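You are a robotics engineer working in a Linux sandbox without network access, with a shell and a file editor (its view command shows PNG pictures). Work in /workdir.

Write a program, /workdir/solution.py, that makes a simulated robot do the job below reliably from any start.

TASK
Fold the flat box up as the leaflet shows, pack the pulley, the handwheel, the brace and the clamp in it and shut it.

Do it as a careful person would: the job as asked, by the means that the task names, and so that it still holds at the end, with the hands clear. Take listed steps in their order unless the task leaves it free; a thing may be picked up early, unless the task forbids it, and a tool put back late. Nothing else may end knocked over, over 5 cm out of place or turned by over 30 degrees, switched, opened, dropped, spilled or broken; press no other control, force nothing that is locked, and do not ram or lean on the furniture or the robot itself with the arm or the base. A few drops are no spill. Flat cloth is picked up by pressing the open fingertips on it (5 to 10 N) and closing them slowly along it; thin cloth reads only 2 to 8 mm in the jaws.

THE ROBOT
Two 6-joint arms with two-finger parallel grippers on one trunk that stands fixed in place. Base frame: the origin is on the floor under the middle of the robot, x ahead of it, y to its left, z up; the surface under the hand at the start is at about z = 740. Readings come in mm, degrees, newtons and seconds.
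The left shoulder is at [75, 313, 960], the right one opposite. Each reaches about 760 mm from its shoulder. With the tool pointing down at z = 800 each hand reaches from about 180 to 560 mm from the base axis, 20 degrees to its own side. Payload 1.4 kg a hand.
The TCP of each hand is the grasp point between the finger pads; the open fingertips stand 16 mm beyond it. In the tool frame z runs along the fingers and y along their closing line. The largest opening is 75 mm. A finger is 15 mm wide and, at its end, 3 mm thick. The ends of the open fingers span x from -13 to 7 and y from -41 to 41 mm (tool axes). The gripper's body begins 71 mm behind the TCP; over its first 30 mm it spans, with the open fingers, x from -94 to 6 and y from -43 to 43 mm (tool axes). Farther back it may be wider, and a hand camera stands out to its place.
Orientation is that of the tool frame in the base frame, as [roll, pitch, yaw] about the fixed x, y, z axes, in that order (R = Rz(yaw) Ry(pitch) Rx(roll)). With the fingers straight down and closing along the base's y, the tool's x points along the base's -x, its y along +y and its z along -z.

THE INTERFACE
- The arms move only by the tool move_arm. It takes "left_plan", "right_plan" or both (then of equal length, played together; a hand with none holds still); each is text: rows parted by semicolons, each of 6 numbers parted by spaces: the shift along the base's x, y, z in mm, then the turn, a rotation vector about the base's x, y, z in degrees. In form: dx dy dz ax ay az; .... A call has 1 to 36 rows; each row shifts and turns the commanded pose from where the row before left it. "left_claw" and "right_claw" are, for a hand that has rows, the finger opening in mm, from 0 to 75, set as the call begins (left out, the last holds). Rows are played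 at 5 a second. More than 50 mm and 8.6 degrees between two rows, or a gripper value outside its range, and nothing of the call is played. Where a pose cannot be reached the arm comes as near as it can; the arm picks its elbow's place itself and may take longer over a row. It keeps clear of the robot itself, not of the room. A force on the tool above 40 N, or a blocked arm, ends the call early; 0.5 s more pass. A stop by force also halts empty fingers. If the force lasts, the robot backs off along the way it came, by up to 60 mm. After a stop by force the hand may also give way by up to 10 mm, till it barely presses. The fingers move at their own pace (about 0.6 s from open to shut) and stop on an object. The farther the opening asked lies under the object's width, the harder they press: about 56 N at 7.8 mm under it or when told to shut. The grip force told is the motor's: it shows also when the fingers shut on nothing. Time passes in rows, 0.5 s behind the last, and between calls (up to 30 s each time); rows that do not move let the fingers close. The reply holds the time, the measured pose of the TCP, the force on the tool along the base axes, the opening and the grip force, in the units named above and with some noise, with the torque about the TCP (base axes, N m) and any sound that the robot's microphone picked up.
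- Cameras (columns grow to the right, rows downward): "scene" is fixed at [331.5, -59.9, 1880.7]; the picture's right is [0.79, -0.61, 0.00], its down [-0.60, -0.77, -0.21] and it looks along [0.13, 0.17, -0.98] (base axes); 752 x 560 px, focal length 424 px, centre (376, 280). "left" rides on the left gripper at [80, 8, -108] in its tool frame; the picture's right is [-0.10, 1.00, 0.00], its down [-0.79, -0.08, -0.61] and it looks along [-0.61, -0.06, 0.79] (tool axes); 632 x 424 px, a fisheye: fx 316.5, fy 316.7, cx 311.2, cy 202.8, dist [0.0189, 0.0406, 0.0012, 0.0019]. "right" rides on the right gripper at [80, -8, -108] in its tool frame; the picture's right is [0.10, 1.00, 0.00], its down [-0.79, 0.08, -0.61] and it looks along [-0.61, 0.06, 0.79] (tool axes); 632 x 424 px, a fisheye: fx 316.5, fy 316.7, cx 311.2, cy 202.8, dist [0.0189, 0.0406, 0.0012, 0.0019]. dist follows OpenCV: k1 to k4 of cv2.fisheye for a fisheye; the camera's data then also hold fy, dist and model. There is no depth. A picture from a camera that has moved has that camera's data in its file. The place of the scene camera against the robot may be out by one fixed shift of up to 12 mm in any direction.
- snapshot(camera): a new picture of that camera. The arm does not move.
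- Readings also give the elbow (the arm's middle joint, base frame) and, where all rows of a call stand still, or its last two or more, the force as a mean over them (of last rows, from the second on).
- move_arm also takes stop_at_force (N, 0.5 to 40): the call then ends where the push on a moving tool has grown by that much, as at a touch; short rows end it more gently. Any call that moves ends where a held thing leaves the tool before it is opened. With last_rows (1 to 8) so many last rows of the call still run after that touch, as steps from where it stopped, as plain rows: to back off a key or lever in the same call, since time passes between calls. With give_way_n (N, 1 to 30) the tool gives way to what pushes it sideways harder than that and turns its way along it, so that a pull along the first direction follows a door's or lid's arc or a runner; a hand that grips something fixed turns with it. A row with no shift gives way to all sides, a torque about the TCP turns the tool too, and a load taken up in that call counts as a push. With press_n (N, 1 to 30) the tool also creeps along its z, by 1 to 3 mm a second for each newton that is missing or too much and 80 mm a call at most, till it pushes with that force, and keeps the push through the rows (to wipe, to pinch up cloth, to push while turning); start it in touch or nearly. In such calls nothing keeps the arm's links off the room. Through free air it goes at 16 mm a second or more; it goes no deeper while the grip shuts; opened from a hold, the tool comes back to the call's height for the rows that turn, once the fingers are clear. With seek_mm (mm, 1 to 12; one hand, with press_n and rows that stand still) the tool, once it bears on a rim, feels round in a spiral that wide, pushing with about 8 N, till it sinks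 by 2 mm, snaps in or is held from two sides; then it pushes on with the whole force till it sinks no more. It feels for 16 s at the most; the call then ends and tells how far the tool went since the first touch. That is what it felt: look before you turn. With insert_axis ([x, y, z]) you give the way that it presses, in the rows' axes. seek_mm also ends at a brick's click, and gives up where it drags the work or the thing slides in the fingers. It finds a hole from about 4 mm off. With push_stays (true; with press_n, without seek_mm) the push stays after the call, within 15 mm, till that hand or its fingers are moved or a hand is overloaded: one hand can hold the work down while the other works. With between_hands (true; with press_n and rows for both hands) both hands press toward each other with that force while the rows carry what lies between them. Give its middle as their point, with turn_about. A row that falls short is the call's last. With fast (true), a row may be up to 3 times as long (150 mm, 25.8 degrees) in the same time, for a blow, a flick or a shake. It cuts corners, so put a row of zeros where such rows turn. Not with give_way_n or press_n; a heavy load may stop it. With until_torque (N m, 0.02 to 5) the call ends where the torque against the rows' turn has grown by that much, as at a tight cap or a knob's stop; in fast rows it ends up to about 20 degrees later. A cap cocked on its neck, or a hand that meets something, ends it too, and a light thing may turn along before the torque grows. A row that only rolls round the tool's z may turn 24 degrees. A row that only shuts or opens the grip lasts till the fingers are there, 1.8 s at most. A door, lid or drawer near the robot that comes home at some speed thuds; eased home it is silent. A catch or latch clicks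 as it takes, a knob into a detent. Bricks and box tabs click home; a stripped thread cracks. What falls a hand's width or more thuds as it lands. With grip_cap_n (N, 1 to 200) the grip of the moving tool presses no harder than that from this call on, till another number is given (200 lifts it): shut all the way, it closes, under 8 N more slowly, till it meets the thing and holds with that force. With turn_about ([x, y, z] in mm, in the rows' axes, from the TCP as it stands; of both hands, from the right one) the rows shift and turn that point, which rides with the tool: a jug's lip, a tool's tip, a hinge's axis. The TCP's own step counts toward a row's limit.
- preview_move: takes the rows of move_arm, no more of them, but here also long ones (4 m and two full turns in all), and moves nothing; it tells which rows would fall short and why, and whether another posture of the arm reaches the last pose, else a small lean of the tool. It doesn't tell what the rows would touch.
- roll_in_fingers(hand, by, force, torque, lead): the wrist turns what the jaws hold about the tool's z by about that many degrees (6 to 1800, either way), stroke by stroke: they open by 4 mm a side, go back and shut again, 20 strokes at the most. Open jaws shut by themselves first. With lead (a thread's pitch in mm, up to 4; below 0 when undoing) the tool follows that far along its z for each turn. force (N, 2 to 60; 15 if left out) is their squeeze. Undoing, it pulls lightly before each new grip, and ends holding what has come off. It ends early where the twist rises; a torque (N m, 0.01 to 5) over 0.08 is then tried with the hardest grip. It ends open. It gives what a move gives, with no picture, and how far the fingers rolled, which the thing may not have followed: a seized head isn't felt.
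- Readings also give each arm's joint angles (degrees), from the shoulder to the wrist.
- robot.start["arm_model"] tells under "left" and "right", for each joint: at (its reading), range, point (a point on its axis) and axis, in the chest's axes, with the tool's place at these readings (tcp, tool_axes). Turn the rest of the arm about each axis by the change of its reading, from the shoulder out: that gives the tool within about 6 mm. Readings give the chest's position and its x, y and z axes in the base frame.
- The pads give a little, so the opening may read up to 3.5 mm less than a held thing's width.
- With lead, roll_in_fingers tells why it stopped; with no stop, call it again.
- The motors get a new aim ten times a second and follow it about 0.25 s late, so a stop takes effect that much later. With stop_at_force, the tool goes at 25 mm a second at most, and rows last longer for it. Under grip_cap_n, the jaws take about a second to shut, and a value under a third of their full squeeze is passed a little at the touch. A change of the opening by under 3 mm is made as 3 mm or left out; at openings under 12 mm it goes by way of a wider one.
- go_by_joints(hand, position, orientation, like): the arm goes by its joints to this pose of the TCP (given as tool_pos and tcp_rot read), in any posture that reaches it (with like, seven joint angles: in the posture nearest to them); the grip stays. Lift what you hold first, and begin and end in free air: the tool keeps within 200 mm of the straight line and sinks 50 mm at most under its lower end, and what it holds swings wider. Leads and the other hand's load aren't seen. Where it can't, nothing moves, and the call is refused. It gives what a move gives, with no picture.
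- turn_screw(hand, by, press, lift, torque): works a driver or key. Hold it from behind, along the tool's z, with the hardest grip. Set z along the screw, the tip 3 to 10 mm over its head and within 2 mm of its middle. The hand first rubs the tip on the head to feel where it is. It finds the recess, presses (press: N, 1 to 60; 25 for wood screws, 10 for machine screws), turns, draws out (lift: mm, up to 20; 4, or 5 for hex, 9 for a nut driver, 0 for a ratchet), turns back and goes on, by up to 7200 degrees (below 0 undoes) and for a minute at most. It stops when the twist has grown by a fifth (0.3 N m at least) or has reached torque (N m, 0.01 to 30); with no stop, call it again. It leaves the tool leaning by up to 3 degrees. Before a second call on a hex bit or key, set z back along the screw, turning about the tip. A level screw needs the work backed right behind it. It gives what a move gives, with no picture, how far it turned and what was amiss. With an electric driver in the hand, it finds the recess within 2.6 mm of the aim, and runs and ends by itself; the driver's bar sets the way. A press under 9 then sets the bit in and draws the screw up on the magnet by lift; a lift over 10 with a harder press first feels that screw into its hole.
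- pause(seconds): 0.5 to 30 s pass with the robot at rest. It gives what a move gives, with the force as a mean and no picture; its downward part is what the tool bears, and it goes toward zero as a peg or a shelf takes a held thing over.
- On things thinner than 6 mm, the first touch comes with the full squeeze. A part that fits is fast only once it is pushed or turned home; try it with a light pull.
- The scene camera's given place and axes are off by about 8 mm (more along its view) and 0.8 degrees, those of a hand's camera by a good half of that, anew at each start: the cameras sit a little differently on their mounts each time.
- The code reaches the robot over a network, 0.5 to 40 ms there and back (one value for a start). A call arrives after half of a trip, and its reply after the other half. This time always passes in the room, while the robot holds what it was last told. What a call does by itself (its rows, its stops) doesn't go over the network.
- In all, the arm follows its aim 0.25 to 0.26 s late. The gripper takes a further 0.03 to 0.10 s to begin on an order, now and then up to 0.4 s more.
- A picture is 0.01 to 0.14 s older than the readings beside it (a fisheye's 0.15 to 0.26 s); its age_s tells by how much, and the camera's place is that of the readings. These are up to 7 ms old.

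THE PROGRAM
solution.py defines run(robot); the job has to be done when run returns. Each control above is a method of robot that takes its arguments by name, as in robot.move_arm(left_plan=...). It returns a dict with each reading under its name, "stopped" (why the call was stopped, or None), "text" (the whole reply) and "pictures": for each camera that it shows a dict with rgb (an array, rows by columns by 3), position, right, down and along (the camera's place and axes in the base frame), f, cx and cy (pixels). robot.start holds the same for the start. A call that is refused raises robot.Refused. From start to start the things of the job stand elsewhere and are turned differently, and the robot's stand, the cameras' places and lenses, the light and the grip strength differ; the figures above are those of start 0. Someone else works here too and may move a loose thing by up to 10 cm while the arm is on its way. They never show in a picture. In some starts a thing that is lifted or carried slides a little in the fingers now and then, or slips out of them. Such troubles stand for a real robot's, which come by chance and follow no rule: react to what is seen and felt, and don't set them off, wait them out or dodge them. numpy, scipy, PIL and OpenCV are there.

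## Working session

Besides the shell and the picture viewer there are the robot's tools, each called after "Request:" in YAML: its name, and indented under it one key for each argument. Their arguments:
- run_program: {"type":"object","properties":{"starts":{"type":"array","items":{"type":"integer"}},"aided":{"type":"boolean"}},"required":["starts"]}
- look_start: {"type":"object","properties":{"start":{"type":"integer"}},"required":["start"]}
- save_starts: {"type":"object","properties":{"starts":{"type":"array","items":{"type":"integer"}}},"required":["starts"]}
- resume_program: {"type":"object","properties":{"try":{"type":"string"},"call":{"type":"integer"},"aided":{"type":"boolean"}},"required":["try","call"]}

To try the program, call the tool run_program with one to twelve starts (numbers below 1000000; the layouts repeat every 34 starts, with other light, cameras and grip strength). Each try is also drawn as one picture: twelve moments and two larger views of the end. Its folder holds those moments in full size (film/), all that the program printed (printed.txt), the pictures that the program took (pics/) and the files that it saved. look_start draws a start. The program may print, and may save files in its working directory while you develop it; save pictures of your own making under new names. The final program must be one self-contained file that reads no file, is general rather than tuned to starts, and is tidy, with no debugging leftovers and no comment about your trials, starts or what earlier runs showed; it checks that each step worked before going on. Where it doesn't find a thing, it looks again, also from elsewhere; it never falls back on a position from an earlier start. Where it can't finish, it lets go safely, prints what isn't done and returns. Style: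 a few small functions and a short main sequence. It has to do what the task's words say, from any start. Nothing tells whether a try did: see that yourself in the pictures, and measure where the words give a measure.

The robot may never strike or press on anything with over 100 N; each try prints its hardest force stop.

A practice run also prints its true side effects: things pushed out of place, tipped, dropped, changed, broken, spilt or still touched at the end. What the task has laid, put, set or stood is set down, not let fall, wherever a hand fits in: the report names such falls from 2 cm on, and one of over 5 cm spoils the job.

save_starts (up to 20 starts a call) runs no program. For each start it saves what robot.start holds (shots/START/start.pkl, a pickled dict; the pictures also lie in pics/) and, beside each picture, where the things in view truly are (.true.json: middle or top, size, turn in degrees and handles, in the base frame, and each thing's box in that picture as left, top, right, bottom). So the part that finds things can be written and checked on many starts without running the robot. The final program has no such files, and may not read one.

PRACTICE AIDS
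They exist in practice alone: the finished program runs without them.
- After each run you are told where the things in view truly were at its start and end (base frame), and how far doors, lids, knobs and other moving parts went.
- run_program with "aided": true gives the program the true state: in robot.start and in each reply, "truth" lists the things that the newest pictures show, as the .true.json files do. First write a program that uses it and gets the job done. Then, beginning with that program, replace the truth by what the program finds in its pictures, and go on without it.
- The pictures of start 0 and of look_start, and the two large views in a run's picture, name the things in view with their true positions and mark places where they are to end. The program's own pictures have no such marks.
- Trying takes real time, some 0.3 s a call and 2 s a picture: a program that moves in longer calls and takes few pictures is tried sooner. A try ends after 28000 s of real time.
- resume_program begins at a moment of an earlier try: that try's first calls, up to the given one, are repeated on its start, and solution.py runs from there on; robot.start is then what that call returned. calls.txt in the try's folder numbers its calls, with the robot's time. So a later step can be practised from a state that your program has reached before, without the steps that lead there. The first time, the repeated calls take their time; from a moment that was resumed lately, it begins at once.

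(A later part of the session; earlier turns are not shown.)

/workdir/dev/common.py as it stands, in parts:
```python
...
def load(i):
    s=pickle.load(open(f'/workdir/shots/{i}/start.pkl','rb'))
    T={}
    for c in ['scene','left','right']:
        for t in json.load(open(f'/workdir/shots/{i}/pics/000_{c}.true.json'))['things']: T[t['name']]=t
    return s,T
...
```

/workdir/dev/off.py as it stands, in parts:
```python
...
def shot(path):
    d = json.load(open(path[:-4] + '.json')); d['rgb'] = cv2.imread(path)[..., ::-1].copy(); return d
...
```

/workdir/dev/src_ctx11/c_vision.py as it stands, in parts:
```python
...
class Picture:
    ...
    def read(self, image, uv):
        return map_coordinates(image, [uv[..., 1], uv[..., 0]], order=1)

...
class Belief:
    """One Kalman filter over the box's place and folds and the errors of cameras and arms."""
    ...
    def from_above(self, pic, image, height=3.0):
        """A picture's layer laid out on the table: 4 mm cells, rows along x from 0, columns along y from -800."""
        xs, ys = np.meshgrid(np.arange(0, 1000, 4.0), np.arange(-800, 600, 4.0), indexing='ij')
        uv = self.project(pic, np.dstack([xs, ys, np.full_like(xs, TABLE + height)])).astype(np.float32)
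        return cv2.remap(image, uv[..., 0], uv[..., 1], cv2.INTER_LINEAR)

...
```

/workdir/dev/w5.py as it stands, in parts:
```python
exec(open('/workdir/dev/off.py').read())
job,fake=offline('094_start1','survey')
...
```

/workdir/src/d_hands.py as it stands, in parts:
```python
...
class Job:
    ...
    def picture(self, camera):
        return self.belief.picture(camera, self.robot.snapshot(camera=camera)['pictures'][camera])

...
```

```bash
cd /workdir; cat src/h_walls.py src/i_lid.py
```

```text
# ---------------------------------------------------------------- ears and the double front wall

FRONT = Plane((0, 0), (0, 1), -1, 0)  # the left hand's plane, its camera toward the robot


def bend(job, name, at, top, rest, early=0):
    """Takes a panel by its faces and swings it to the top angle, from which it springs back to the rest angle.

    at(angle, back) is the right hand's touch on the panel, drawn back by so much.
    """
    angle = max(job.box.fold[name], 0)
    job.move('right', [at(angle)], step=14)
    job.move('right', [at(max(angle, early))], 0, hold=3)
    done = 1 < job.width('right') < 5
    if done:
        done = job.move('right', [at(a) for a in np.linspace(max(angle, early), top, 17)[1:]], hold=1)
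        trace(job, name, 'top', job.robot.changes(), job.robot.place())  # dev
        job.wait(10)
        done, angle = done and 1 < job.width('right') < 5, rest
        job.move('right', [at(a) for a in np.linspace(top, rest, 8)[1:]])
    job.move('right', [at(angle), at(angle), at(angle, 56)], 30, step=15)
    need(done, f'the {name} has not followed the fingers')
    job.belief.expect({name: rest - 2}, 4)
    job.belief.loosen(PLACE, [3, 3, 1])


def fold_ear(job, name):
    """Swings an ear inward about its upright hinge while the left hand holds the blank down."""
    side, point, (_, half), _ = PANELS[name]
    end = np.sign(point[0])

    def swing(lean, early, heading):
        T = rot(-end * Y, job.box.fold[side] - 88)

        def at(angle, back=0):
            reach = [0.1 * end * back, 0, 29 + back] + 42 * half * rot(Z, end * half * angle) @ Y
            return Touch([96.5 * end, 81 * half, 1.5] + T @ reach,
                         T @ rot(Z, end * half * max(angle, early)) @ rot(end * X, lean) @ upright(heading))
        return at
    options = sorted(product((0, 10, -10, 20, -20), (0, 15, 30), (90, -90)), key=lambda o: abs(o[0]) / 20 + o[1] / 30)
    lean, early, heading = job.choose('right', options, lambda *o: [swing(*o)(0, 52), *map(swing(*o), range(0, 153, 38))], 4)
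    job.home('right')
    held = pin(job, *((-60 * end, -165) if half < 0 else (0, -100)), 12, 50)
    at = swing(lean, early, heading)
    job.approach('right', at(job.box.fold[name], 52), 60)
    bend(job, name, at, *((154, 94) if half > 0 else (146, 85)), early)
    unpin(job, held)
    job.belief.loosen(ANGLES[FOLDS.index(side)], 2)


# the planes in which each hand may take a wall by its faces: the near side wall, and the double front wall
HOLDS = {'right': [((96.5, 50), (1, 0), 1, lean) for lean in (-30, -20, -10, 0)],
         'left': [((x, -80.7), (0, -1), 1, lean) for lean, x in product((0, -12, -24, -34), (0, 25, 50))]}


def hold_wall(job, hand, goal=None):
    """Takes a wall by its faces, so that the hand could also bring the box to a goal; gives the touch."""
    def held(*plane):
        touches = [Plane(*plane)(x, z, 0) for x, z in ((10, 80), (10, 18), (0, 18))]
        return touches + [job.riding(touch, goal) for touch in touches if goal is not None]
    above, beside, touch = held(*job.choose(hand, HOLDS[hand], held))[:3]
    job.approach(hand, above, 56)
    job.move(hand, [beside, touch], step=14)
    job.move(hand, [touch], 0, hold=3)
    need(abs(job.width(hand) - (3 if hand == 'right' else 10)) < (2 if hand == 'right' else 4), 'the wall is not in the fingers')
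    return touch


def let_wall_go(job, hand, touch):
    job.move(hand, [touch])
    job.move(hand, [touch, touch, touch.by(70 * Z)], 40, step=14)


def carry(job, hand, goal):
    """Lifts the box a little by a wall and sets it down at a pose."""
    job.home(OTHER[hand])
    touch, here = hold_wall(job, hand, goal), job.belief.x[PLACE]
    miss = np.r_[(goal - here)[:2], wrap(goal[2] - here[2])]
    job.move(hand, [job.riding(touch.by(15 * Z), here + k * miss) for k in np.linspace(0, 1, 7)], step=12, turn=4, hold=1)
    job.belief.x[PLACE] += miss
    let_wall_go(job, hand, touch)
    job.home(hand)
    job.belief.loosen(PLACE, [5, 5, 3])
    job.look('scene')


def sweep_up(job, hand, wall, raised, under, top):
    """Slips shut fingers under a flat panel while the other hand raises the box, and sweeps the panel up to an angle.

    under(angle, out) is the fingers' touch under the panel, so far out toward its edge.
    """
    holder, outside = OTHER[hand], under(0, 45)
    job.approach(hand, outside.by(60 * Z), 0)
    job.move(hand, [outside.by(20 * Z)], step=14, other=[raised])
    job.move(hand, [outside, under(0)], step=12)
    job.move(hand, [under(4), under(8)], other=[wall, wall.pushing(0, 0, -14)])
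    trace(job, 'under', job.robot.changes(), job.robot.place())  # dev
    job.move(hand, [under(angle) for angle in np.linspace(8, top, 13)[1:]], step=14, hold=1)
    trace(job, 'sweep', job.robot.changes(), job.robot.place())  # dev
    job.wait(10)
    job.move(hand, [*(under(k * top) for k in (0.85, 0.7, 0.55, 0.4)), under(0.3 * top, 35)], step=14)
    let_wall_go(job, holder, wall)
    job.home(holder)
    job.belief.loosen(PLACE, [4, 4, 1.5])


def raise_front(job):
    """Sweeps the front panel upright, so that it stays half way up."""
    def under(angle, out=0):
        c, s = np.cos(np.radians(angle)), np.sin(np.radians(angle))
        return FRONT(-84 - (80 + out) * c, max((80 + out) * s - 3 * c, 0) + 8 * c * c, 55 - angle / 15, 0, (2 * s, 2 * s * c))
    if job.box.fold['front'] < 35:
        wall = hold_wall(job, 'right')
        sweep_up(job, 'left', wall, wall.by(42 * Z), under, 95)
        job.hover('left', job.view('left', (0, -90), (0, 180, 30, 150)))
        job.belief.loosen(ANGLES[[FOLDS.index('rim'), FOLDS.index('inner')]], 3)
        job.look('left', {'front': range(0, 95, 5)})
        job.home('left')
    need(job.box.fold['front'] > 35, 'the front wall does not stay up')


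def on_inner(wall, angle, along, pitch, width, push, inward=0):
    """The touch of the inner finger on the inner wall, along from the top of the front wall, at these angles of both."""
    wall, angle = np.radians([wall, angle])
    normal = np.array([np.sin(angle), np.cos(angle)])
    y, z = [-84 - 48.5 * np.cos(wall) - along * np.cos(angle), 3 + 48.5 * np.sin(wall) + along * np.sin(angle)] - 3 * normal
    return FRONT(y, z, pitch, width / 2, push * normal + [inward, 0])


ROLL = [[(65, 70, 36, 48, 30, 1)],
        [(70, 75, 36, 46, 46, 1)] * 2,
        [(72, 77, 36, 45, 62, 1)] * 2,
        [(90, 95, 42, 45, 62, 4), (90, 120, 41, 42, 62, 6), (88, 145, 39, 38, 62, 6)],
        [(82, 160, 38, 34, 62, 6), (78, 177, 37, 28, 52, 6)],
        [(78, 200, 36, 18, 42, 7, 2)],
        [(80, 225, 35, 10, 33, 7, 5)]]


def seat_tabs(job, heard):
    """Squeezes the inner wall against the outer one, and strokes it down with less and less squeeze till its tabs click."""
    job.move('left', [FRONT(-52, 10, 0, 18)], 36, step=8)
    job.move('left', [FRONT(-60, 10, 0, 13), FRONT(-66, 12, -4, 10), FRONT(-76, 17, -8, 5)], 0, step=8, hold=3)
    if 6 < job.width('left') < 14:
        job.move('left', [FRONT(-76, 22, 0, 5)], 0, cap=14, hold=3)
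        for squeeze, z in ((14, 18), (10, 15), (7, 12), (4, 9)):
            if job.clicks == heard:
                job.move('left', [FRONT(-76, z, 0, 5, (0, -squeeze))], 0, cap=squeeze, step=2, hold=3)
    job.move('left', [FRONT(-61, 12, 0, 20)], 40, hold=3)


def press_rim(job):
    """Presses on the top of the double wall with the back of a finger."""
    touch = FRONT(-38, 36, 48)
    job.move('left', [touch.by(45 * Z)], 0)
    job.move('left', [touch, touch.pushing(0, 0, -20)], step=8, hold=2)
    trace(job, 'rim', job.push('left'), job.clicks, job.robot.changes(), job.robot.place())  # dev
    job.move('left', [touch, touch.by(45 * Z)])


def roll_front(job):
    """Rolls the inner wall over the ears and down into the box, and presses it till its tabs click."""
    wall, angle, heard = hold_wall(job, 'right'), job.box.fold['front'], job.clicks
    first = on_inner(angle, angle, 36, 50, 30, 0)
    job.approach('left', first.by([0, -45, 5]), 30)
    job.move('left', [first.by([0, -30, -6]), first])
    for stage in ROLL:
        job.move('left', [on_inner(*place) for place in stage], stage[-1][4], step=8)
        trace(job, 'roll', job.robot.changes(), job.robot.place())  # dev
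    job.move('left', [FRONT(-66, 21, 3, 11, (2, -4))], 22, step=8)
    for _ in range(3):
        seat_tabs(job, heard)
        if job.clicks > heard:
            break
    job.move('left', [FRONT(-61, 80, 0, 20)], step=20)
    press_rim(job)
    let_wall_go(job, 'right', wall)
    job.home('right')
    need(job.clicks > heard, 'the tabs of the front wall have not clicked')
    job.belief.expect({'front': 90, 'rim': 90, 'inner': 90, 'near front ear': 90, 'far front ear': 90, 'near side': 89, 'far side': 89}, 1.5)
    job.hover('left', job.view('left', (0, -60), (0, 180, 30, 150)))
    job.belief.loosen(PLACE, [4, 4, 1.5])
    job.look('left')


# ---------------------------------------------------------------- back wall and lid

def lid_point(back, lid, along):
    """y and z of the point of the lid that lies along from its hinge, with back wall and lid at these angles."""
    a, b = np.radians([back, back + lid])
    return np.array([84 + 48 * np.cos(a) + along * np.cos(b), 1.5 + 48 * np.sin(a) + along * np.sin(b)])


def lid_plane(job, touches):
    """The plane in which the right hand best reaches some touches on the lid."""
    options = [((0, 0), (0, 1), flip, lean) for lean in (0, 10, -10, 20, -20) for flip in (-1, 1)]
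    return Plane(*job.choose('right', options, lambda *option: touches(Plane(*option))))


def look_at_lid(job):
    """Looks at back wall and lid from the side."""
    job.belief.loosen(PLACE, [3, 3, 1])
    job.hover('right', job.view('right', (30, 110), (180, 210, 150, 240), 240), 75)
    job.look('right', {'back': range(0, 95, 5), 'lid': range(-5, 100, 5)})


def raise_lid(job):
    """Sweeps the lid up with the back wall, so far that both stay well off the table."""
    def sweep(at):
        def under(angle, out=0):
            y, z = lid_point(min(0.84 * angle, 90), max(0.16 * angle, angle - 90), 173 + out)
            return at(y, z + max(7 - angle, 0), -52)
        return under
    if job.box.fold['back'] < 30:
        at = lid_plane(job, lambda at: [sweep(at)(0, 45), *map(sweep(at), (0, 50, 120))])
        job.home('right')
        wall, tip = hold_wall(job, 'left'), rot(X, 10)
        sweep_up(job, 'right', wall, Touch(wall.point + [0, -3, 2], tip @ wall.R), sweep(at), 120)
        job.belief.expect({'back': 42, 'lid': 10}, 6)
        look_at_lid(job)
    need(job.box.fold['back'] > 30, 'the back wall does not stay up')


def astride(job, name, folds, point, way, camera):
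    """The touch with a panel between the fingers at these folds; point and the tool's axes are given on the flat blank."""
    origin, R = Box([0, 0, 0, *{**job.box.fold, **folds}.values()]).frames[name]
    return Touch(origin + R @ point - TABLE * Z, R @ np.c_[camera, np.cross(way, camera), way])


def bend_on_lid(job, name, swing, options, top, rest):
    """Bends a panel of the raised lid, in the best of some ways, while the left hand holds the box."""
    job.home('right')
    wall = hold_wall(job, 'left')
    look_at_lid(job)
    at = swing(*job.choose('right', options, lambda *o: [swing(*o)(0, 52), *map(swing(*o), np.linspace(0, top, 6))]))
    job.hover('right', at(job.box.fold[name], 52), 60)
    bend(job, name, at, top, rest)
    let_wall_go(job, 'left', wall)


def fold_wing(job, name):
    """Swings a wing inward, taken from the lid's upper end; where the arm needs it, the lid is raised meanwhile."""
    end = np.sign(PANELS[name][1][0])

    def swing(tilt, rise):
        def at(angle, back=0):
            folds = {name: angle, 'back': job.box.fold['back'] + rise * min(angle / 93, 1)}
            return astride(job, name, folds, [119.5 * end, 253 + back, 0], -R @ Y, -end * R @ X)
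        R = rot(Z, -end * tilt)
        return at
    bend_on_lid(job, name, swing, product((30, 20, 45, 10, 0), (0, 20, 40)), 155, 93)


def fold_flap(job):
    """Bends the flap part way in, and lowers the lid a little for the last of it."""
    def swing(tilt, flip):
        def at(angle, back=0):
            folds = {'flap': angle, 'back': job.box.fold['back'] - max(angle - 58, 0) / 2.5}
            return astride(job, 'flap', folds, [0, 304 + back, 0], -R @ Y, flip * R @ X)
        R = rot(Z, tilt)
        return at
    bend_on_lid(job, 'flap', swing, product((0, 15, -15, 30, -30), (1, -1)), 100, 58)
    job.home('left')
    look_at_lid(job)
    job.home('right')


def behind_lid(at, back, lid, along, pitch=50, force=(0, 0)):
    """The touch of the upper of the open fingers on the lid's outside."""
    slope = np.radians(back + lid)
    y, z = lid_point(back, lid, along) + 4 * np.array([np.sin(slope), -np.cos(slope)])
    return at(y, z - 1, -pitch, -37.5, force)


def bracing(at, push):
    """The touch with the lower finger high on the back wall, where the upper one keeps the lid two thirds down."""
    return at(87, 40, -37, 37.5, (-push, -1))


def on_corner(lid, flap, push=0):
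    """The touch of the half open left fingers astride the lid's front edge, one tip on the lid and one on the flap."""
    c, s = np.cos(np.radians(90 + lid + flap)), np.sin(np.radians(90 + lid + flap))
    y, z = lid_point(90, lid, 158) + [25 * c + 1.5 * s, 25 * s - 1.5 * c]
    pitch = np.degrees(np.arcsin(25 / 32 * np.sin(np.radians(flap)))) + lid - 90
    return FRONT(y, z, max(pitch, 8), -16, (push, -1))


def on_lid(lid, pitch, push):
    """The touch of the farther of the half open left fingers on the lid."""
    y, z = lid_point(90, lid, 131)
    return FRONT(y, z + 1, pitch, 16, (0, -push))


def lower_lid(job):
    """Pushes the back wall upright and the lid well down while the left fingers stop the box; gives the right hand's plane."""
    back, lid = job.box.fold['back'], job.box.fold['lid']
    stages = [(back, lid, 135, 50), (50, 5, 120, 50), (60, 10, 105, 50), (75, 12, 90, 50), (85, 15, 80, 50),
              (90, 22, 75, 50), (90, 35, 72, 46), (90, 48, 69, 41)]

    def way(at):
        return [behind_lid(at, max(a, back), max(b, lid), along, pitch) for a, b, along, pitch in stages] + [bracing(at, 0)]
    at = lid_plane(job, lambda at: [way(at)[0].by([0, 60, 10]), *way(at)[::2]])
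    stop = FRONT(-86, 36, 50)
    job.approach('left', stop.by([0, -45, 40]), 0)
    job.move('left', [stop.by(-12 * Y), stop])
    job.hover('right', way(at)[0].by([0, 70, 0]), 75)
    job.move('right', way(at), step=8, hold=1)
    trace(job, 'low', job.robot.changes(), job.robot.place())  # dev
    job.move('left', [stop.by(-50 * Y)])
    job.belief.expect({'back': 88, 'lid': 58, 'near back ear': 90, 'far back ear': 90}, 4)
    job.belief.loosen(PLACE, [2, 5, 1.5])
    job.belief.loosen(ANGLES[FOLDS.index('flap')], 5)
    return at


def shut(job):
    """Lowers the lid, bends its flap inward with a left finger, tucks it in and presses the lid home."""
    at = lower_lid(job)
    job.hover('left', FRONT(-135, 135, 35), 32)
    job.look('left')
    job.move('right', [bracing(at, 1)], hold=1)
    trace(job, 'brace', job.robot.changes(), job.robot.place())  # dev
    flap = job.box.fold['flap']
    job.move('left', [on_corner(50, flap).by([0, -35, 10]), *(on_corner(lid, flap) for lid in (50, 57, 64, 70))], step=8, hold=1)
    trace(job, 'take', job.robot.changes(), job.robot.place())  # dev
    for flap, push in ((78, 2), (100, 5), (120, 7)):
        job.move('left', [on_corner(70, flap, push)], step=5, hold=1, other=[bracing(at, push)])
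        trace(job, 'die', job.robot.changes(), job.robot.place())  # dev
    job.move('left', [on_corner(75, 115, 7), on_corner(79.5, 108, 5)], step=4, hold=1)
    need(job.push('left')[2] > -12, 'the flap does not go in')
    trace(job, 'tuck', job.robot.changes(), job.robot.place())  # dev
    job.move('left', [on_lid(80, 25, 2), on_lid(80, 10, 2), on_lid(81, -5, 2)], step=6, hold=1)
    trace(job, 'out', job.robot.changes(), job.robot.place())  # dev
    job.move('left', [on_lid(91, -8, 6)], step=4, hold=1)
    trace(job, 'home', job.robot.changes(), job.robot.place())  # dev
    job.wait(10)
    job.move('right', [bracing(at, 0).by(shift) for shift in ([0, 8, 5], [0, 50, 70])], step=12)
    job.move('left', [on_lid(88, -8, 0), on_lid(88, 0, 0).by([0, -30, 60])], step=8)
    job.belief.expect({'back': 88, 'lid': 92, 'flap': 88, 'near wing': 90, 'far wing': 90}, 3)
    job.home('left')
    look_at_lid(job)
    job.home('right')
    need(job.box.fold['back'] > 80 and job.box.fold['lid'] > 82, 'the lid does not stay shut')
```

```bash
cd /workdir; cat src/j_pack.py src/k_main.py; cat dev/tail.py dev/all.py dev/g1.py dev/mk.sh dev/f6.py; ls runs | tail -5; ls runs/099*; ls shots | head -50
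```

```text
# ---------------------------------------------------------------- packing

# a part seen from above, as a test on points x + iy around its middle
SHAPES = {
    'pulley': lambda z: abs(z) < 21,
    'handwheel': lambda z: abs(z) < 19.5 + 2.5 * np.cos(6 * np.angle(z)),
    'brace': lambda z: (np.maximum(abs(z.real), abs(z.imag)) < 20) & (z.real + z.imag < 7),
    'clamp': lambda z: (abs(z) < 13) | (abs(z.real) < 23) & (abs(z.imag) < 3.5),
    'on edge': lambda z: (abs(z.real) < 21) & (abs(z.imag) < 10),
}
# where a part may be taken: the point between the fingers, their closing direction, its tolerance, the width
GRIPS = {
    'pulley': [((0, 0, 0), angle, 7, 42) for angle in range(0, 180, 15)],
    'handwheel': [((0, 0, 0), angle, 12, 40) for angle in (30, 90, 150)],
    'brace': [((0, -15, 0), 0, 10, 40), ((-15, 0, 0), 90, 10, 40)],
    'clamp': [((0, 0, 0), 90, 30, 26), ((0, 0, 0), 0, 4, 46)],
    'on edge': [((0, 0, 0), 90, 20, 18)],
}
BEDS = {'pulley': (-42, 29), 'handwheel': (42, 29), 'brace': (44, -25), 'clamp': (-42, -25)}


class Sighting(NamedTuple):
    score: float
    shape: str
    middle: tuple
    turn: float


def sighting(job, part):
    """What the left hand's camera shows of a part near where it was last seen."""
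    pic, near, grid = job.picture('left'), job.parts[part], np.arange(-80, 81.0)
    z, colour = grid[:, None] + 1j * grid, coloured_like(pic, part)
    layers = [np.dstack([near[0] + z.real, near[1] + z.imag, np.full(z.shape, TABLE + h)]) for h in (5, 21)]
    seen = np.minimum(*(pic.read(colour, job.belief.project(pic, layer)) for layer in layers))

    def match(name, turn):
        shape = SHAPES[name](z[50:-50, 50:-50] * np.exp(-1j * np.radians(turn))).astype(np.float32)
        _, score, _, (j, i) = cv2.minMaxLoc(cv2.matchTemplate(seen, 2 * shape - 1, cv2.TM_CCORR))
        return Sighting(score / shape.sum() - 0.15 * (name != part), name, (near[0] + i - 50, near[1] + j - 50), turn)
    best = max(match(name, turn) for name in (part, 'on edge') for turn in range(0, 360, 3))
    trace(job, part, np.round(best.score, 2), best.shape, np.round(best.middle), best.turn, job.robot.T.get(part, {}).get('centre'))  # dev
    if best.score < 0.3:
        return None
    job.parts[part] = best.middle
    return best


def find_part(job, part):
    """Looks at a part where it was last seen; if it is not there, seeks it from above and from other places."""
    for place in (None, 'scene', (300, 250), (300, 0), (420, 150), (420, -50)):
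        if place:
            if place == 'scene':
                job.home('left')
            else:
                job.fly('left', (np.array([*place, 980.0]), upright(0)), 75, 220)
            spots = spots_of(job.belief, job.picture('scene' if place == 'scene' else 'left'), part)
            if not spots:
                continue
            job.parts[part] = min(spots, key=lambda spot: np.linalg.norm(spot - job.parts[part]))
        spot = job.spot(job.parts[part])[:2]
        job.hover('left', job.view('left', spot, job.heading('left', spot) + np.array([0, -30, 30])), 75)
        seen = sighting(job, part)
        if seen:
            return seen
    raise Failed(f'the {part} is not to be seen')


def plan_grip(job, part, seen):
    """The touches that take a part and set it level on its bed in the box, and its width between the fingers."""
    here, turn = job.spot(seen.middle), seen.turn - job.box.yaw
    others = np.array([job.spot(place) for name, place in job.parts.items() if name != part])

    def touches(point, angle, width, tilt, heading):
        lies, laid, R = rot(Z, turn), rot(Z, heading - angle), upright(angle) @ rot(Y, -tilt)
        return [Touch(here + lies @ point + (8 + tilt / 12) * Z, lies @ R),
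                Touch([*BEDS[part], 9 + tilt / 12] + laid @ point / 2, laid @ R)]
    options = []
    for (point, along, tolerance, width), off, flip in product(GRIPS[seen.shape], (0, 0.5, -0.5, 1, -1), (90, -90)):
        angle = along + off * tolerance + flip
        twist = abs(wrap(turn + angle - job.heading('left', here[:2])))
        fingers = [here + rot(Z, turn) @ (point + rot(Z, angle) @ Y * k * (width / 2 + 12)) for k in (1, -1)]
        crowded = sum(np.maximum(34 - np.linalg.norm(others - finger, axis=1), 0).sum() for finger in fingers)
        cost = 15 * abs(off) + twist / 5 + 100 / tolerance + 10 * crowded
        options += [(cost + 1.5 * tilt + heading / 2, (point, angle, width, tilt, heading))
                    for tilt, heading in product((0, 10, 20, 30, 40), (90, 110)) if twist < 115]
    best = job.choose('left', [option for _, option in sorted(options)],
                      lambda *option: [touch.by(z * Z) for touch in touches(*option) for z in (0, 65)], 5)
    return *touches(*best), best[2]


def packed(job, part):
    x, y, _ = job.spot(job.parts[part])
    return abs(x) < 80 and -62 < y < 68


def pack(job, part):
    """Takes a part from wherever it lies and sets it down in the box."""
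    seen = find_part(job, part)
    if packed(job, part):
        return
    for _ in range(4):
        before = seen.middle
        job.hover('left', plan_grip(job, part, seen)[0].by(55 * Z), 75, 75)
        seen = sighting(job, part)
        need(seen, f'the {part} has gone')
        if np.hypot(*np.subtract(seen.middle, before)) < 8:
            break
    take, lay, width = plan_grip(job, part, seen)
    job.move('left', [take.by(55 * Z), take.by(20 * Z), take], width + 22, step=12, hold=1)
    job.move('left', [take], 0, hold=3)
    if abs(job.width('left') - width) > 8:
        job.move('left', [take, take, take.by(55 * Z)], 75)
        raise Failed(f'the {part} is not in the fingers')
    job.move('left', [take.by(55 * Z)], step=12)
    job.hover('left', lay.by(60 * Z), height=80)
    need(job.width('left') > 10, f'the {part} has slipped out of the fingers')
    job.parts[part] = job.box(*BEDS[part], 0)[:2]
    job.move('left', [lay.by(15 * Z), lay], hold=1)
    trace(job, 'laid', job.width('left'), job.push('left'), job.robot.T.get(part))  # dev
    job.move('left', [lay], job.width('left') + 12, hold=3)
    job.move('left', [lay.by(75 * Z)], step=15)
    job.move('left', [lay.by(75 * Z)], 75, hold=2)
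    need(sighting(job, part) and packed(job, part), f'the {part} is not in the box')


# ---------------------------------------------------------------- the job

# places at which both arms reach what they work on: x, y, yaw, how far inside the table's edge, more room needed
FIRST = (345, -200, 180, 60)
INSIDE = (410, -200, 180, 174)
EARS = (365, -220, 180, 100, tuple((x, -235) for x in (-40, 0, 40, 90)))
LEFT = (360, -80, 180, 100, ((-40, 440), (40, 440)))
TURNED = (440, -80, 132, 110)
STEPS = [(None, survey), (FIRST, calibrate_left), (FIRST, fold_side, 'far side'), (INSIDE, fold_side, 'near side'),
         *((EARS, fold_ear, f'{end} {half} ear') for half in ('front', 'back') for end in ('far', 'near')),
         (EARS, raise_front), (LEFT, roll_front), (LEFT, raise_lid),
         (TURNED, fold_wing, 'far wing'), (TURNED, fold_wing, 'near wing'), (LEFT, fold_flap),
         *((LEFT, pack, part) for part in PARTS), (LEFT, shut)]


def bring(job, place):
    """Brings the box to a place unless it is there."""
    if place not in job.places:
        job.places[place] = free_place(job, *place)
    for _ in range(4):
        miss = job.places[place] - job.belief.x[PLACE]
        if abs(miss[0]) < 14 and abs(miss[1]) < 30 and abs(wrap(miss[2])) < 8:
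            return
        if job.box.fold['near side'] > 65:
            carry(job, 'left' if job.box.fold['inner'] > 80 else 'right', job.places[place])
        else:
            slide(job, job.places[place])
    raise Failed('the box does not get to its place')


def withdraw(job):
    """Lets go of what the hands hold or press, and takes them clear of the box."""
    for hand in ('right', 'left'):
        p, R = job.reading(hand)
        if p[2] < TABLE + 150:
            grip = {hand + '_claw': min(job.width(hand) + 20, 75), 'grip_cap_n': 200}
            job.play({hand: [(p, R)] * 3 + [(p - 45 * R[:, 2] + 25 * Z, R)]}, 12, 8, 0, **grip)
    for hand in SIDE:
        job.home(hand, 240)


def attempt(job, place, step, *what):
    """Does a step; after a mishap it clears the hands, finds the box anew and tries again."""
    trouble = None
    for _ in range(5):
        try:
            if trouble:
                withdraw(job)
                find_box(job)
            if place:
                bring(job, place)
            return step(job, *what)
        except (Failed, job.robot.Refused) as mishap:
            trouble = mishap
            print(f'{title(step, *what)}: {trouble}')
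            trace(job, 'MISHAP', title(step, *what), trouble, job.robot.changes(), job.robot.place())  # dev
    raise Failed(trouble)


def title(step, *what):
    return ' '.join([step.__name__.replace('_', ' '), *what])


def run(robot):
    job, todo = Job(robot), list(STEPS)
    try:
        while todo:
            attempt(job, *todo[0])
            todo.pop(0)
    except Failed:
        print('Not done:', ', '.join(title(*step[1:]) for step in todo))
    try:
        withdraw(job)
    except (Failed, robot.Refused) as trouble:
        print('The hands are not clear:', trouble)


# ================= development harness
import pickle, time
np.set_printoptions(precision=1, suppress=True, linewidth=200)
_LOG = open('log.txt', 'w'); _V = open('moves.txt', 'w')
TRUE = {'front': 'front wall', 'rim': 'wall top', 'inner': 'inner wall', 'back': 'back wall', 'lid': 'lid', 'flap': 'lid flap', 'near side': 'right side', 'far side': 'left side',
        'near wing': 'right lid wing', 'far wing': 'left lid wing', 'near front ear': 'right front ear', 'far front ear': 'left front ear', 'near back ear': 'right back ear', 'far back ear': 'left back ear'}
class Spy:
    def __init__(s, robot): s.r = robot; s.start = robot.start; s.n = 0; s.T = {}; s.shown = {}; s.log = []; s.take(robot.start); s.Refused = robot.Refused
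    def take(s, rep):
        new = {t['name']: t for t in rep.get('truth', [])}; s.T.update(new); s.t = rep.get('time_s', getattr(s, 't', 0))
        if 'flat box' in new: s.new = new
    def __getattr__(s, name):
        if name.startswith('_') or name == 'new': raise AttributeError(name)
        def call(**k):
            rep = getattr(s.r, name)(**k); s.n += 1; s.take(rep); return rep
        return call
    def folds(s): return {k: s.T['flat box ' + v]['now'] for k, v in TRUE.items() if 'flat box ' + v in s.T}
    def place(s):
        if not hasattr(s, 'new'): return np.zeros(3)
        b = s.new['flat box']; c = complex(*b['centre'][:2]); M = {'right side': 96.5, 'left side': -96.5, 'front wall': -84j, 'back wall': 84j}
        P = np.array([(v, complex(*s.new['flat box ' + n]['pivot'][:2])) for n, v in M.items() if 'flat box ' + n in s.new] + [(0, c)])
        if len(P) < 4: return np.array([c.real, c.imag, b['yaw']])
        m = P.mean(0); e = np.sum((P[:, 1] - m[1]) * np.conj(P[:, 0] - m[0])); e /= abs(e); c = m[1] - e * m[0]
        return np.array([c.real, c.imag, np.degrees(np.angle(e))])
    def changes(s):
        ch = {k: round(v) for k, v in s.folds().items() if abs(v - s.shown.get(k, 0)) > 1.5}; s.shown.update(ch); return ch or ''
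def trace(job, *a):
    for f in (_LOG, _V): print(job.robot.n, *a, file=f, flush=True)
def trace_move(job, ways):
    import sys
    f = sys._getframe(2)
    while f.f_code.co_name in ('move', 'fly', 'hover', 'home', 'play', 'approach'): f = f.f_back
    extra = [l.strip()[:110] for l in job.now['text'].split('\n') if 'reach' in l or 'heard' in l]; ch = job.robot.changes()
    for h in ways:
        q, qa = ik(h, *job.reading(h))[0], ik(h, *job.aim[h])[0]
        job.robot.log.append((job.robot.n, f.f_code.co_name, h, q, qa, job.now[h + '_contact_force'], job.tip(h)))
        print(job.robot.n, f.f_code.co_name, h[0], job.tip(h).round().astype(int), 'F', job.push(h).round().astype(int), 'w', job.width(h), 'g', round(job.grip(h)), (job.now['stopped'] or '')[:70], extra or '', ch, file=_V, flush=True)
    if job.now['stopped'] or any('reach' in e for e in extra): print(job.robot.n, f.f_code.co_name, 'STOP', (job.now['stopped'] or '')[:70], extra or '', file=_LOG, flush=True)
def trace_look(job, what):
    e = job.belief.x[:3] - job.robot.place(); e[2] = wrap(e[2]); F = job.robot.folds()
    print(job.robot.n, 'look', what, job.belief.x[:3], 'err', e, {k: (round(v), round(F[k])) for k, v in job.box.fold.items() if k in F and abs(v - F[k]) > 3} or '', file=_V, flush=True)
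def checkpoint(job, name):
    spy = job.robot
    pickle.dump(({k: v for k, v in job.__dict__.items() if k not in ('robot', 'now', 'belief')}, {k: v for k, v in job.now.items() if k != 'pictures'}, {k: v for k, v in job.belief.__dict__.items() if k != 'made'}, spy.n, spy.T, spy.shown), open('cp_%s.pkl' % name.replace(' ', '_'), 'wb'))
    pickle.dump(spy.log, open('log.pkl', 'wb'))
    trace(job, '== %s t=%.0f' % (name, spy.t), spy.place(), {k: round(v) for k, v in spy.folds().items() if abs(v) > 3})
def begin(robot, run=None, name=None):
    spy = Spy(robot)
    if run is None: return Job(spy)
    job = Job.__new__(Job); d, now, b, spy.n, T, spy.shown = pickle.load(open('/workdir/runs/%s/cp_%s.pkl' % (run, name.replace(' ', '_')), 'rb'))
    job.__dict__.update(d); job.robot, job.now, job.belief = spy, now, Belief(); job.belief.__dict__.update(b); spy.T = {**T, **spy.T}
    return job
def trace_choice(job, hand, best):
    import sys
    name = sys._getframe(2).f_code.co_name
    if name not in ('view', 'drag') or best[0] < 5: print(job.robot.n, 'choose', name, hand[0], [v if isinstance(v, str) else np.round(v).astype(int).tolist() for v in best[1]], round(best[0]), file=_V, flush=True)
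def guarded(job, *steps):
    try:
        for name, step in steps: step(); checkpoint(job, name)
    except Failed as e: trace(job, 'FAILED', e); checkpoint(job, 'failed')
def go(job, after=None, until=None):
    names = [title(*s[1:]) for s in STEPS]; todo = STEPS[names.index(after) + 1 if after else 0:names.index(until) + 1 if until else None]
    job.__dict__.setdefault('places', {})
    try:
        for s in todo: attempt(job, *s); checkpoint(job, title(*s[1:]))
        trace(job, 'ALL DONE')
    except Failed as e: trace(job, 'FAILED', e); checkpoint(job, 'failed')
    except Exception:
        import traceback; trace(job, 'CRASH', traceback.format_exc())
    withdraw(job)
def run(robot):
    go(begin(robot))
def run(robot):
    go(begin(robot), until='calibrate left')
cd /workdir; cat src/*.py dev/tail.py "$@" > solution.py; python3 -m py_compile solution.py
def run(robot):
    job = begin(robot, '091_start0', 'clamp')
    guarded(job, ('shut', lambda: shut(job)))
098_start32
098_start4
099_start29
099_start32
099_start4
runs/099_start29:
calls.txt
cp_calibrate_left.pkl
cp_survey.pkl
film
film.png
log.pkl
log.txt
map.png
moves.txt
pics
printed.txt
solution.py

runs/099_start32:
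calls.txt
cp_calibrate_left.pkl
cp_survey.pkl
film
film.png
log.pkl
log.txt
map.png
moves.txt
pics
printed.txt
solution.py

runs/099_start4:
calls.txt
cp_failed.pkl
cp_survey.pkl
film
film.png
log.pkl
log.txt
map.png
moves.txt
pics
printed.txt
solution.py
0
1
10
11
12
13
14
15
16
17
18
19
2
20
21
22
23
24
25
26
27
28
29
3
30
31
32
33
4
5
6
7
8
9
```

View /workdir/runs/099_start32/map.png

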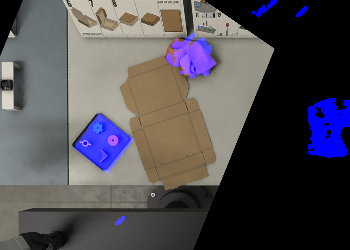

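View /workdir/runs/099_start32/film.png

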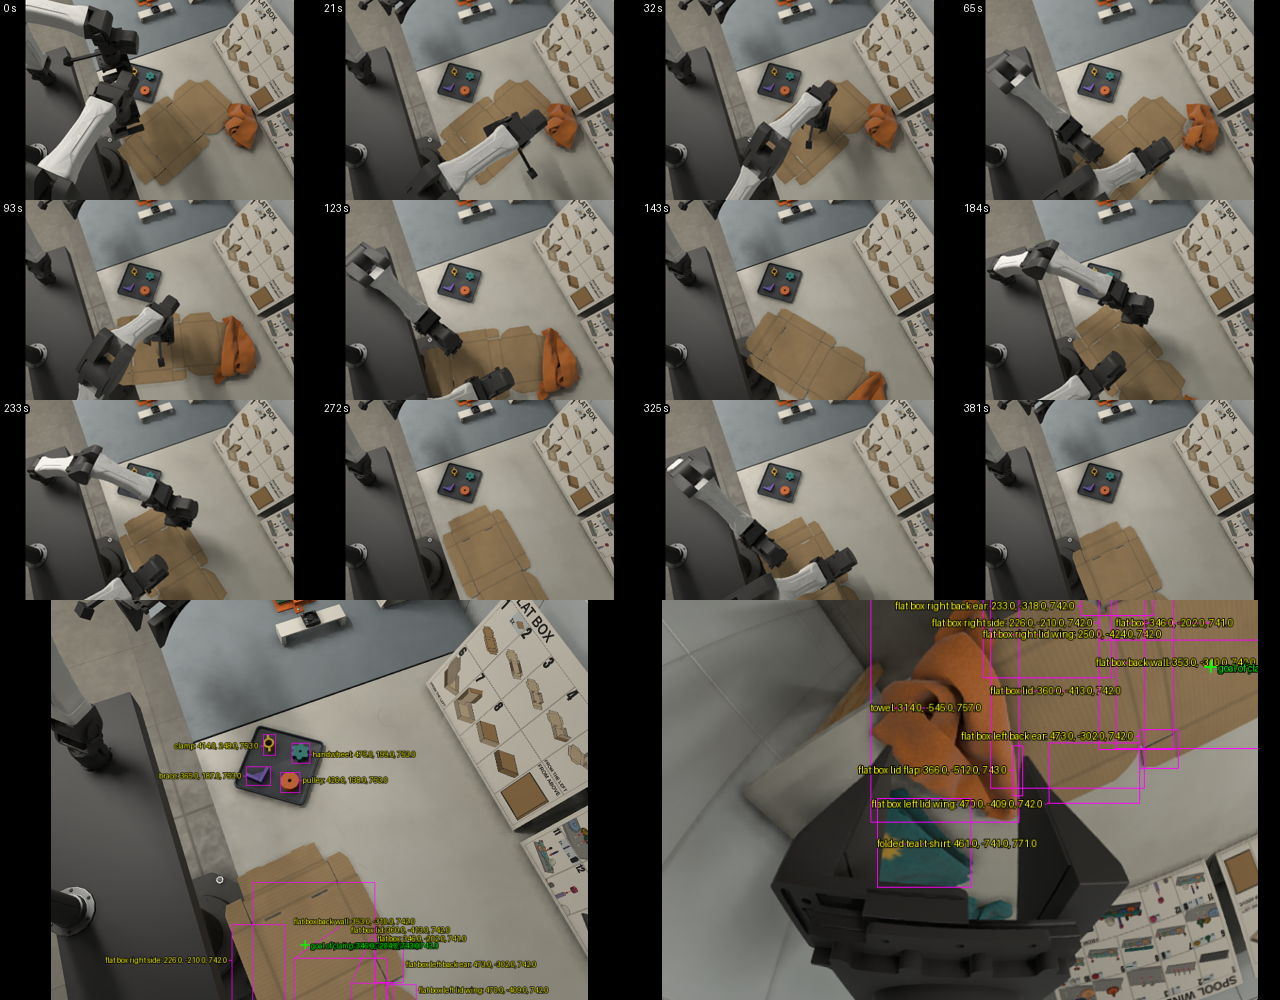

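```bash
cd /workdir; ls shots/32 shots/32/pics; python3 - <<'E'
import json,glob
for s in range(34):
    fs=glob.glob(f'shots/{s}/**/*.true.json',recursive=True)
    T={}
    for f in fs:
        d=json.load(open(f))
        if isinstance(d,dict): d=d.get('things',d)
        for t in d: T[t['name']]=t
    o=[(n,[round(v) for v in t.get('centre',t.get('top',[0]))],[round(v) for v in t.get('size',[])],round(t.get('yaw',0))) for n,t in T.items() if not n.startswith('flat box ') and n not in('pulley','handwheel','brace','clamp')]
    print(s,' '.join(f'{n}{c[:2]}{z}@{y}' for n,c,z,y in o).replace(', ',','))
E
```

```text
shots/32:
pics
start.pkl

shots/32/pics:
000_left.json
000_left.png
000_left.true.json
000_right.json
000_right.png
000_right.true.json
000_scene.json
000_scene.png
000_scene.true.json
0 flat box[519,-166][193,168,3]@138
1 flat box[436,-255][193,168,3]@-149 order tray[439,56][170,170,11]@-110
2 flat box[381,-256][193,168,3]@-140 order tray[335,186][170,170,11]@180
3 flat box[305,-141][193,168,3]@159 order tray[324,233][170,170,11]@163
4 flat box[480,-304][193,168,3]@-19 order tray[341,167][170,170,11]@-88
5 flat box[483,-30][193,168,3]@174 order tray[412,289][170,170,11]@27
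6 flat box[456,-202][193,168,3]@162 order tray[472,165][170,170,11]@44
7 flat box[379,-200][193,168,3]@155 order tray[423,202][170,170,11]@-126
8 flat box[408,-309][193,168,3]@-145 fan carrier[536,439][180,44,48]@0
9 flat box[413,-262][193,168,3]@-170 fan carrier[536,439][180,44,48]@0
10 flat box[324,-263][193,168,3]@-167 order tray[431,124][170,170,11]@-50
11 flat box[421,-280][193,168,3]@-126 fan carrier[636,489][180,44,48]@0 order tray[512,178][170,170,11]@125
12 flat box[458,-187][193,168,3]@-172 fan carrier[536,589][180,44,48]@0
13 flat box[467,-256][193,168,3]@-36
14 flat box[355,-257][193,168,3]@-130 fan carrier[536,489][180,44,48]@0
15 flat box[469,-153][193,168,3]@161
16 flat box[467,-121][193,168,3]@154 order tray[445,225][170,170,11]@172
17 flat box[327,-168][193,168,3]@-179 order tray[368,138][170,170,11]@-12
18 flat box[517,-354][193,168,3]@-161 order tray[401,12][170,170,11]@-113
19 flat box[372,-102][193,168,3]@-135
20 flat box[472,-234][193,168,3]@-158 order tray[540,163][170,170,11]@-114
21 flat box[365,-169][193,168,3]@-159 order tray[369,135][170,170,11]@-152
22 flat box[325,-260][193,168,3]@166 order tray[318,85][170,170,11]@-176
23 flat box[378,-113][193,168,3]@-142 order tray[380,246][170,170,11]@13
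24 flat box[478,-169][193,168,3]@160
25 flat box[354,-128][193,168,3]@-143
26 flat box[503,-153][193,168,3]@-136
27 flat box[369,-207][193,168,3]@162
28 flat box[358,-179][193,168,3]@148 order tray[460,180][170,170,11]@134
29 flat box[499,-370][193,168,3]@-5 fan carrier[586,439][180,44,48]@0
30 flat box[486,-251][193,168,3]@-177 order tray[495,173][170,170,11]@40
31 flat box[379,-100][193,168,3]@162 order tray[373,227][170,170,11]@-9
32 flat box[429,-92][193,168,3]@-71 order tray[420,193][170,170,11]@51
33 flat box[465,-278][193,168,3]@-173 order tray[293,135][170,170,11]@-167
```

```bash
cd /workdir; cat runs/099_start32/log.txt | head -40; cat runs/099_start29/log.txt | head -30; cat dev/off.py | head -40; ls dev view
```

```text
11 edge 260.0 parts [424.4 184. ]
11 == survey t=27 [429. -92. -71.] {}
11 slide [439.1 -92.1 288.9] [ 345. -200.  180.]
33 slide [ 362.7 -104.   253. ] [ 345. -200.  180.]
54 slide [ 360.9 -121.9  216.5] [ 345. -200.  180.]
74 slide [ 386.9 -121.9  196.7] [ 345. -200.  180.]
93 slide [ 403.8 -138.2  188.6] [ 345. -200.  180.]
104 slide [ 413.3 -144.4  184.7] [ 345. -200.  180.]
112 slide [ 350.2 -193.   186.6] [ 345. -200.  180.]
131 slide [ 388.  -196.2  183. ] [ 345. -200.  180.]
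138 slide [ 348.8 -200.9  184.4] [ 345. -200.  180.]
145 == calibrate left t=375 [ 346. -202. -176.] {}
145 ALL DONE
11 edge 196.0 parts [355.  135.7]
11 == survey t=22 [ 499.  -370.    -5.4] {}
11 slide [ 501.2 -369.8  354.6] [ 345 -200  180]
33 slide [ 334.8 -303.6  311.6] [ 345 -200  180]
54 slide [ 323.  -198.3  265.4] [ 345 -200  180]
77 slide [ 293.  -169.8  227.9] [ 345 -200  180]
98 slide [ 317.4 -158.7  196.6] [ 345 -200  180]
118 slide [ 328.1 -174.9  186.4] [ 345 -200  180]
130 slide [ 334.3 -178.1  183.4] [ 345 -200  180]
137 slide [ 342.8 -194.3  183.3] [ 345 -200  180]
144 == calibrate left t=353 [ 340.1 -194.  -176.5] {}
144 ALL DONE
"""offline helpers: exec'd after the sources"""
import glob, json, pickle, os, sys
os.chdir('/tmp')
for f in sorted(glob.glob('/workdir/src/*.py')): exec(open(f).read())
exec(open('/workdir/dev/tail.py').read())
os.chdir('/workdir')
_LOG = _V = sys.stdout
def shot(path):
    d = json.load(open(path[:-4] + '.json')); d['rgb'] = cv2.imread(path)[..., ::-1].copy(); return d
class Fake:
    Refused = Exception; start = {}
    def snapshot(s, camera): return {'pictures': {camera: shot(s.path)}}
def offline(run, name):
    fake = Fake(); return begin(fake, run, name), fake
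def overlay(job, pic, name='view/o.jpg'):
    im = np.ascontiguousarray(pic.data['rgb'][..., ::-1]); im = cv2.resize(im, None, fx=2, fy=2)
    for u, v in job.belief.project(pic, job.box.rims()[0]): cv2.circle(im, (int(2 * u + 1), int(2 * v + 1)), 1, (0, 0, 255), -1)
    cv2.imwrite(name, im); return im
dev:
V.pkl
V2.pkl
all.py
armfit.py
armfit2.py
bites.py
bundle.py
common.py
e1.py
e10.py
e11.py
e12.py
e13.py
e14.py
e15.py
e2.py
e20.py
e21.py
e22.py
e23.py
e24.py
e25.py
e26.py
e27.py
e28.py
e29.py
e3.py
e30.py
e31.py
e32.py
e33.py
e34.py
e35.py
e36.py
e37.py
e4.py
e5.py
e6.py
e7.py
e8.py
e9.py
f1.py
f2.py
f3.py
f4.py
f5.py
f6.py
f7.py
f8.py
fing.py
fit0.py
fr.py
g1.py
grid.py
kin.py
l.sh
last.sh
lib0.py
lib1.py
lib2.py
lib3.py
lib4.py
m1.py
m2.py
mk.sh
montage.py
off.py
old_crease.py
old_crease3.py
old_sweep.py
prim.py
src_ctx11
sum.py
t.py
tail.py
top.py
v1.py
v2.py
v3.py
w1.py
w2.py
w3.py
w4.py
w5.py

view:
a.jpg
a.png
g.jpg
m0.jpg
m1.jpg
m2.jpg
m3.jpg
m4.jpg
m5.jpg
o.jpg
t0.jpg
t1.jpg
```

```bash
cd /workdir; cat > dev/maps.py <<'E'
exec(open('/workdir/dev/off.py').read())
ims=[]
for s in range(34):
    d=shot(f'shots/{s}/pics/000_scene.png'); b=Belief(); pic=b.picture('scene',d)
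    im=b.from_above(pic,d['rgb'])[..., ::-1][::-1,::-1].copy()
    im=im[:225]
    cv2.putText(im,str(s),(4,20),0,0.7,(0,255,255),2)
    ims.append(im)
ims+= [ims[0]*0]*2
for k in range(3):
    cv2.imwrite(f'view/m{k}.jpg',np.vstack([np.hstack(ims[12*k+4*r:12*k+4*r+4]) for r in range(3)]))
E
python3 dev/maps.py
```

```text
(no output)
```

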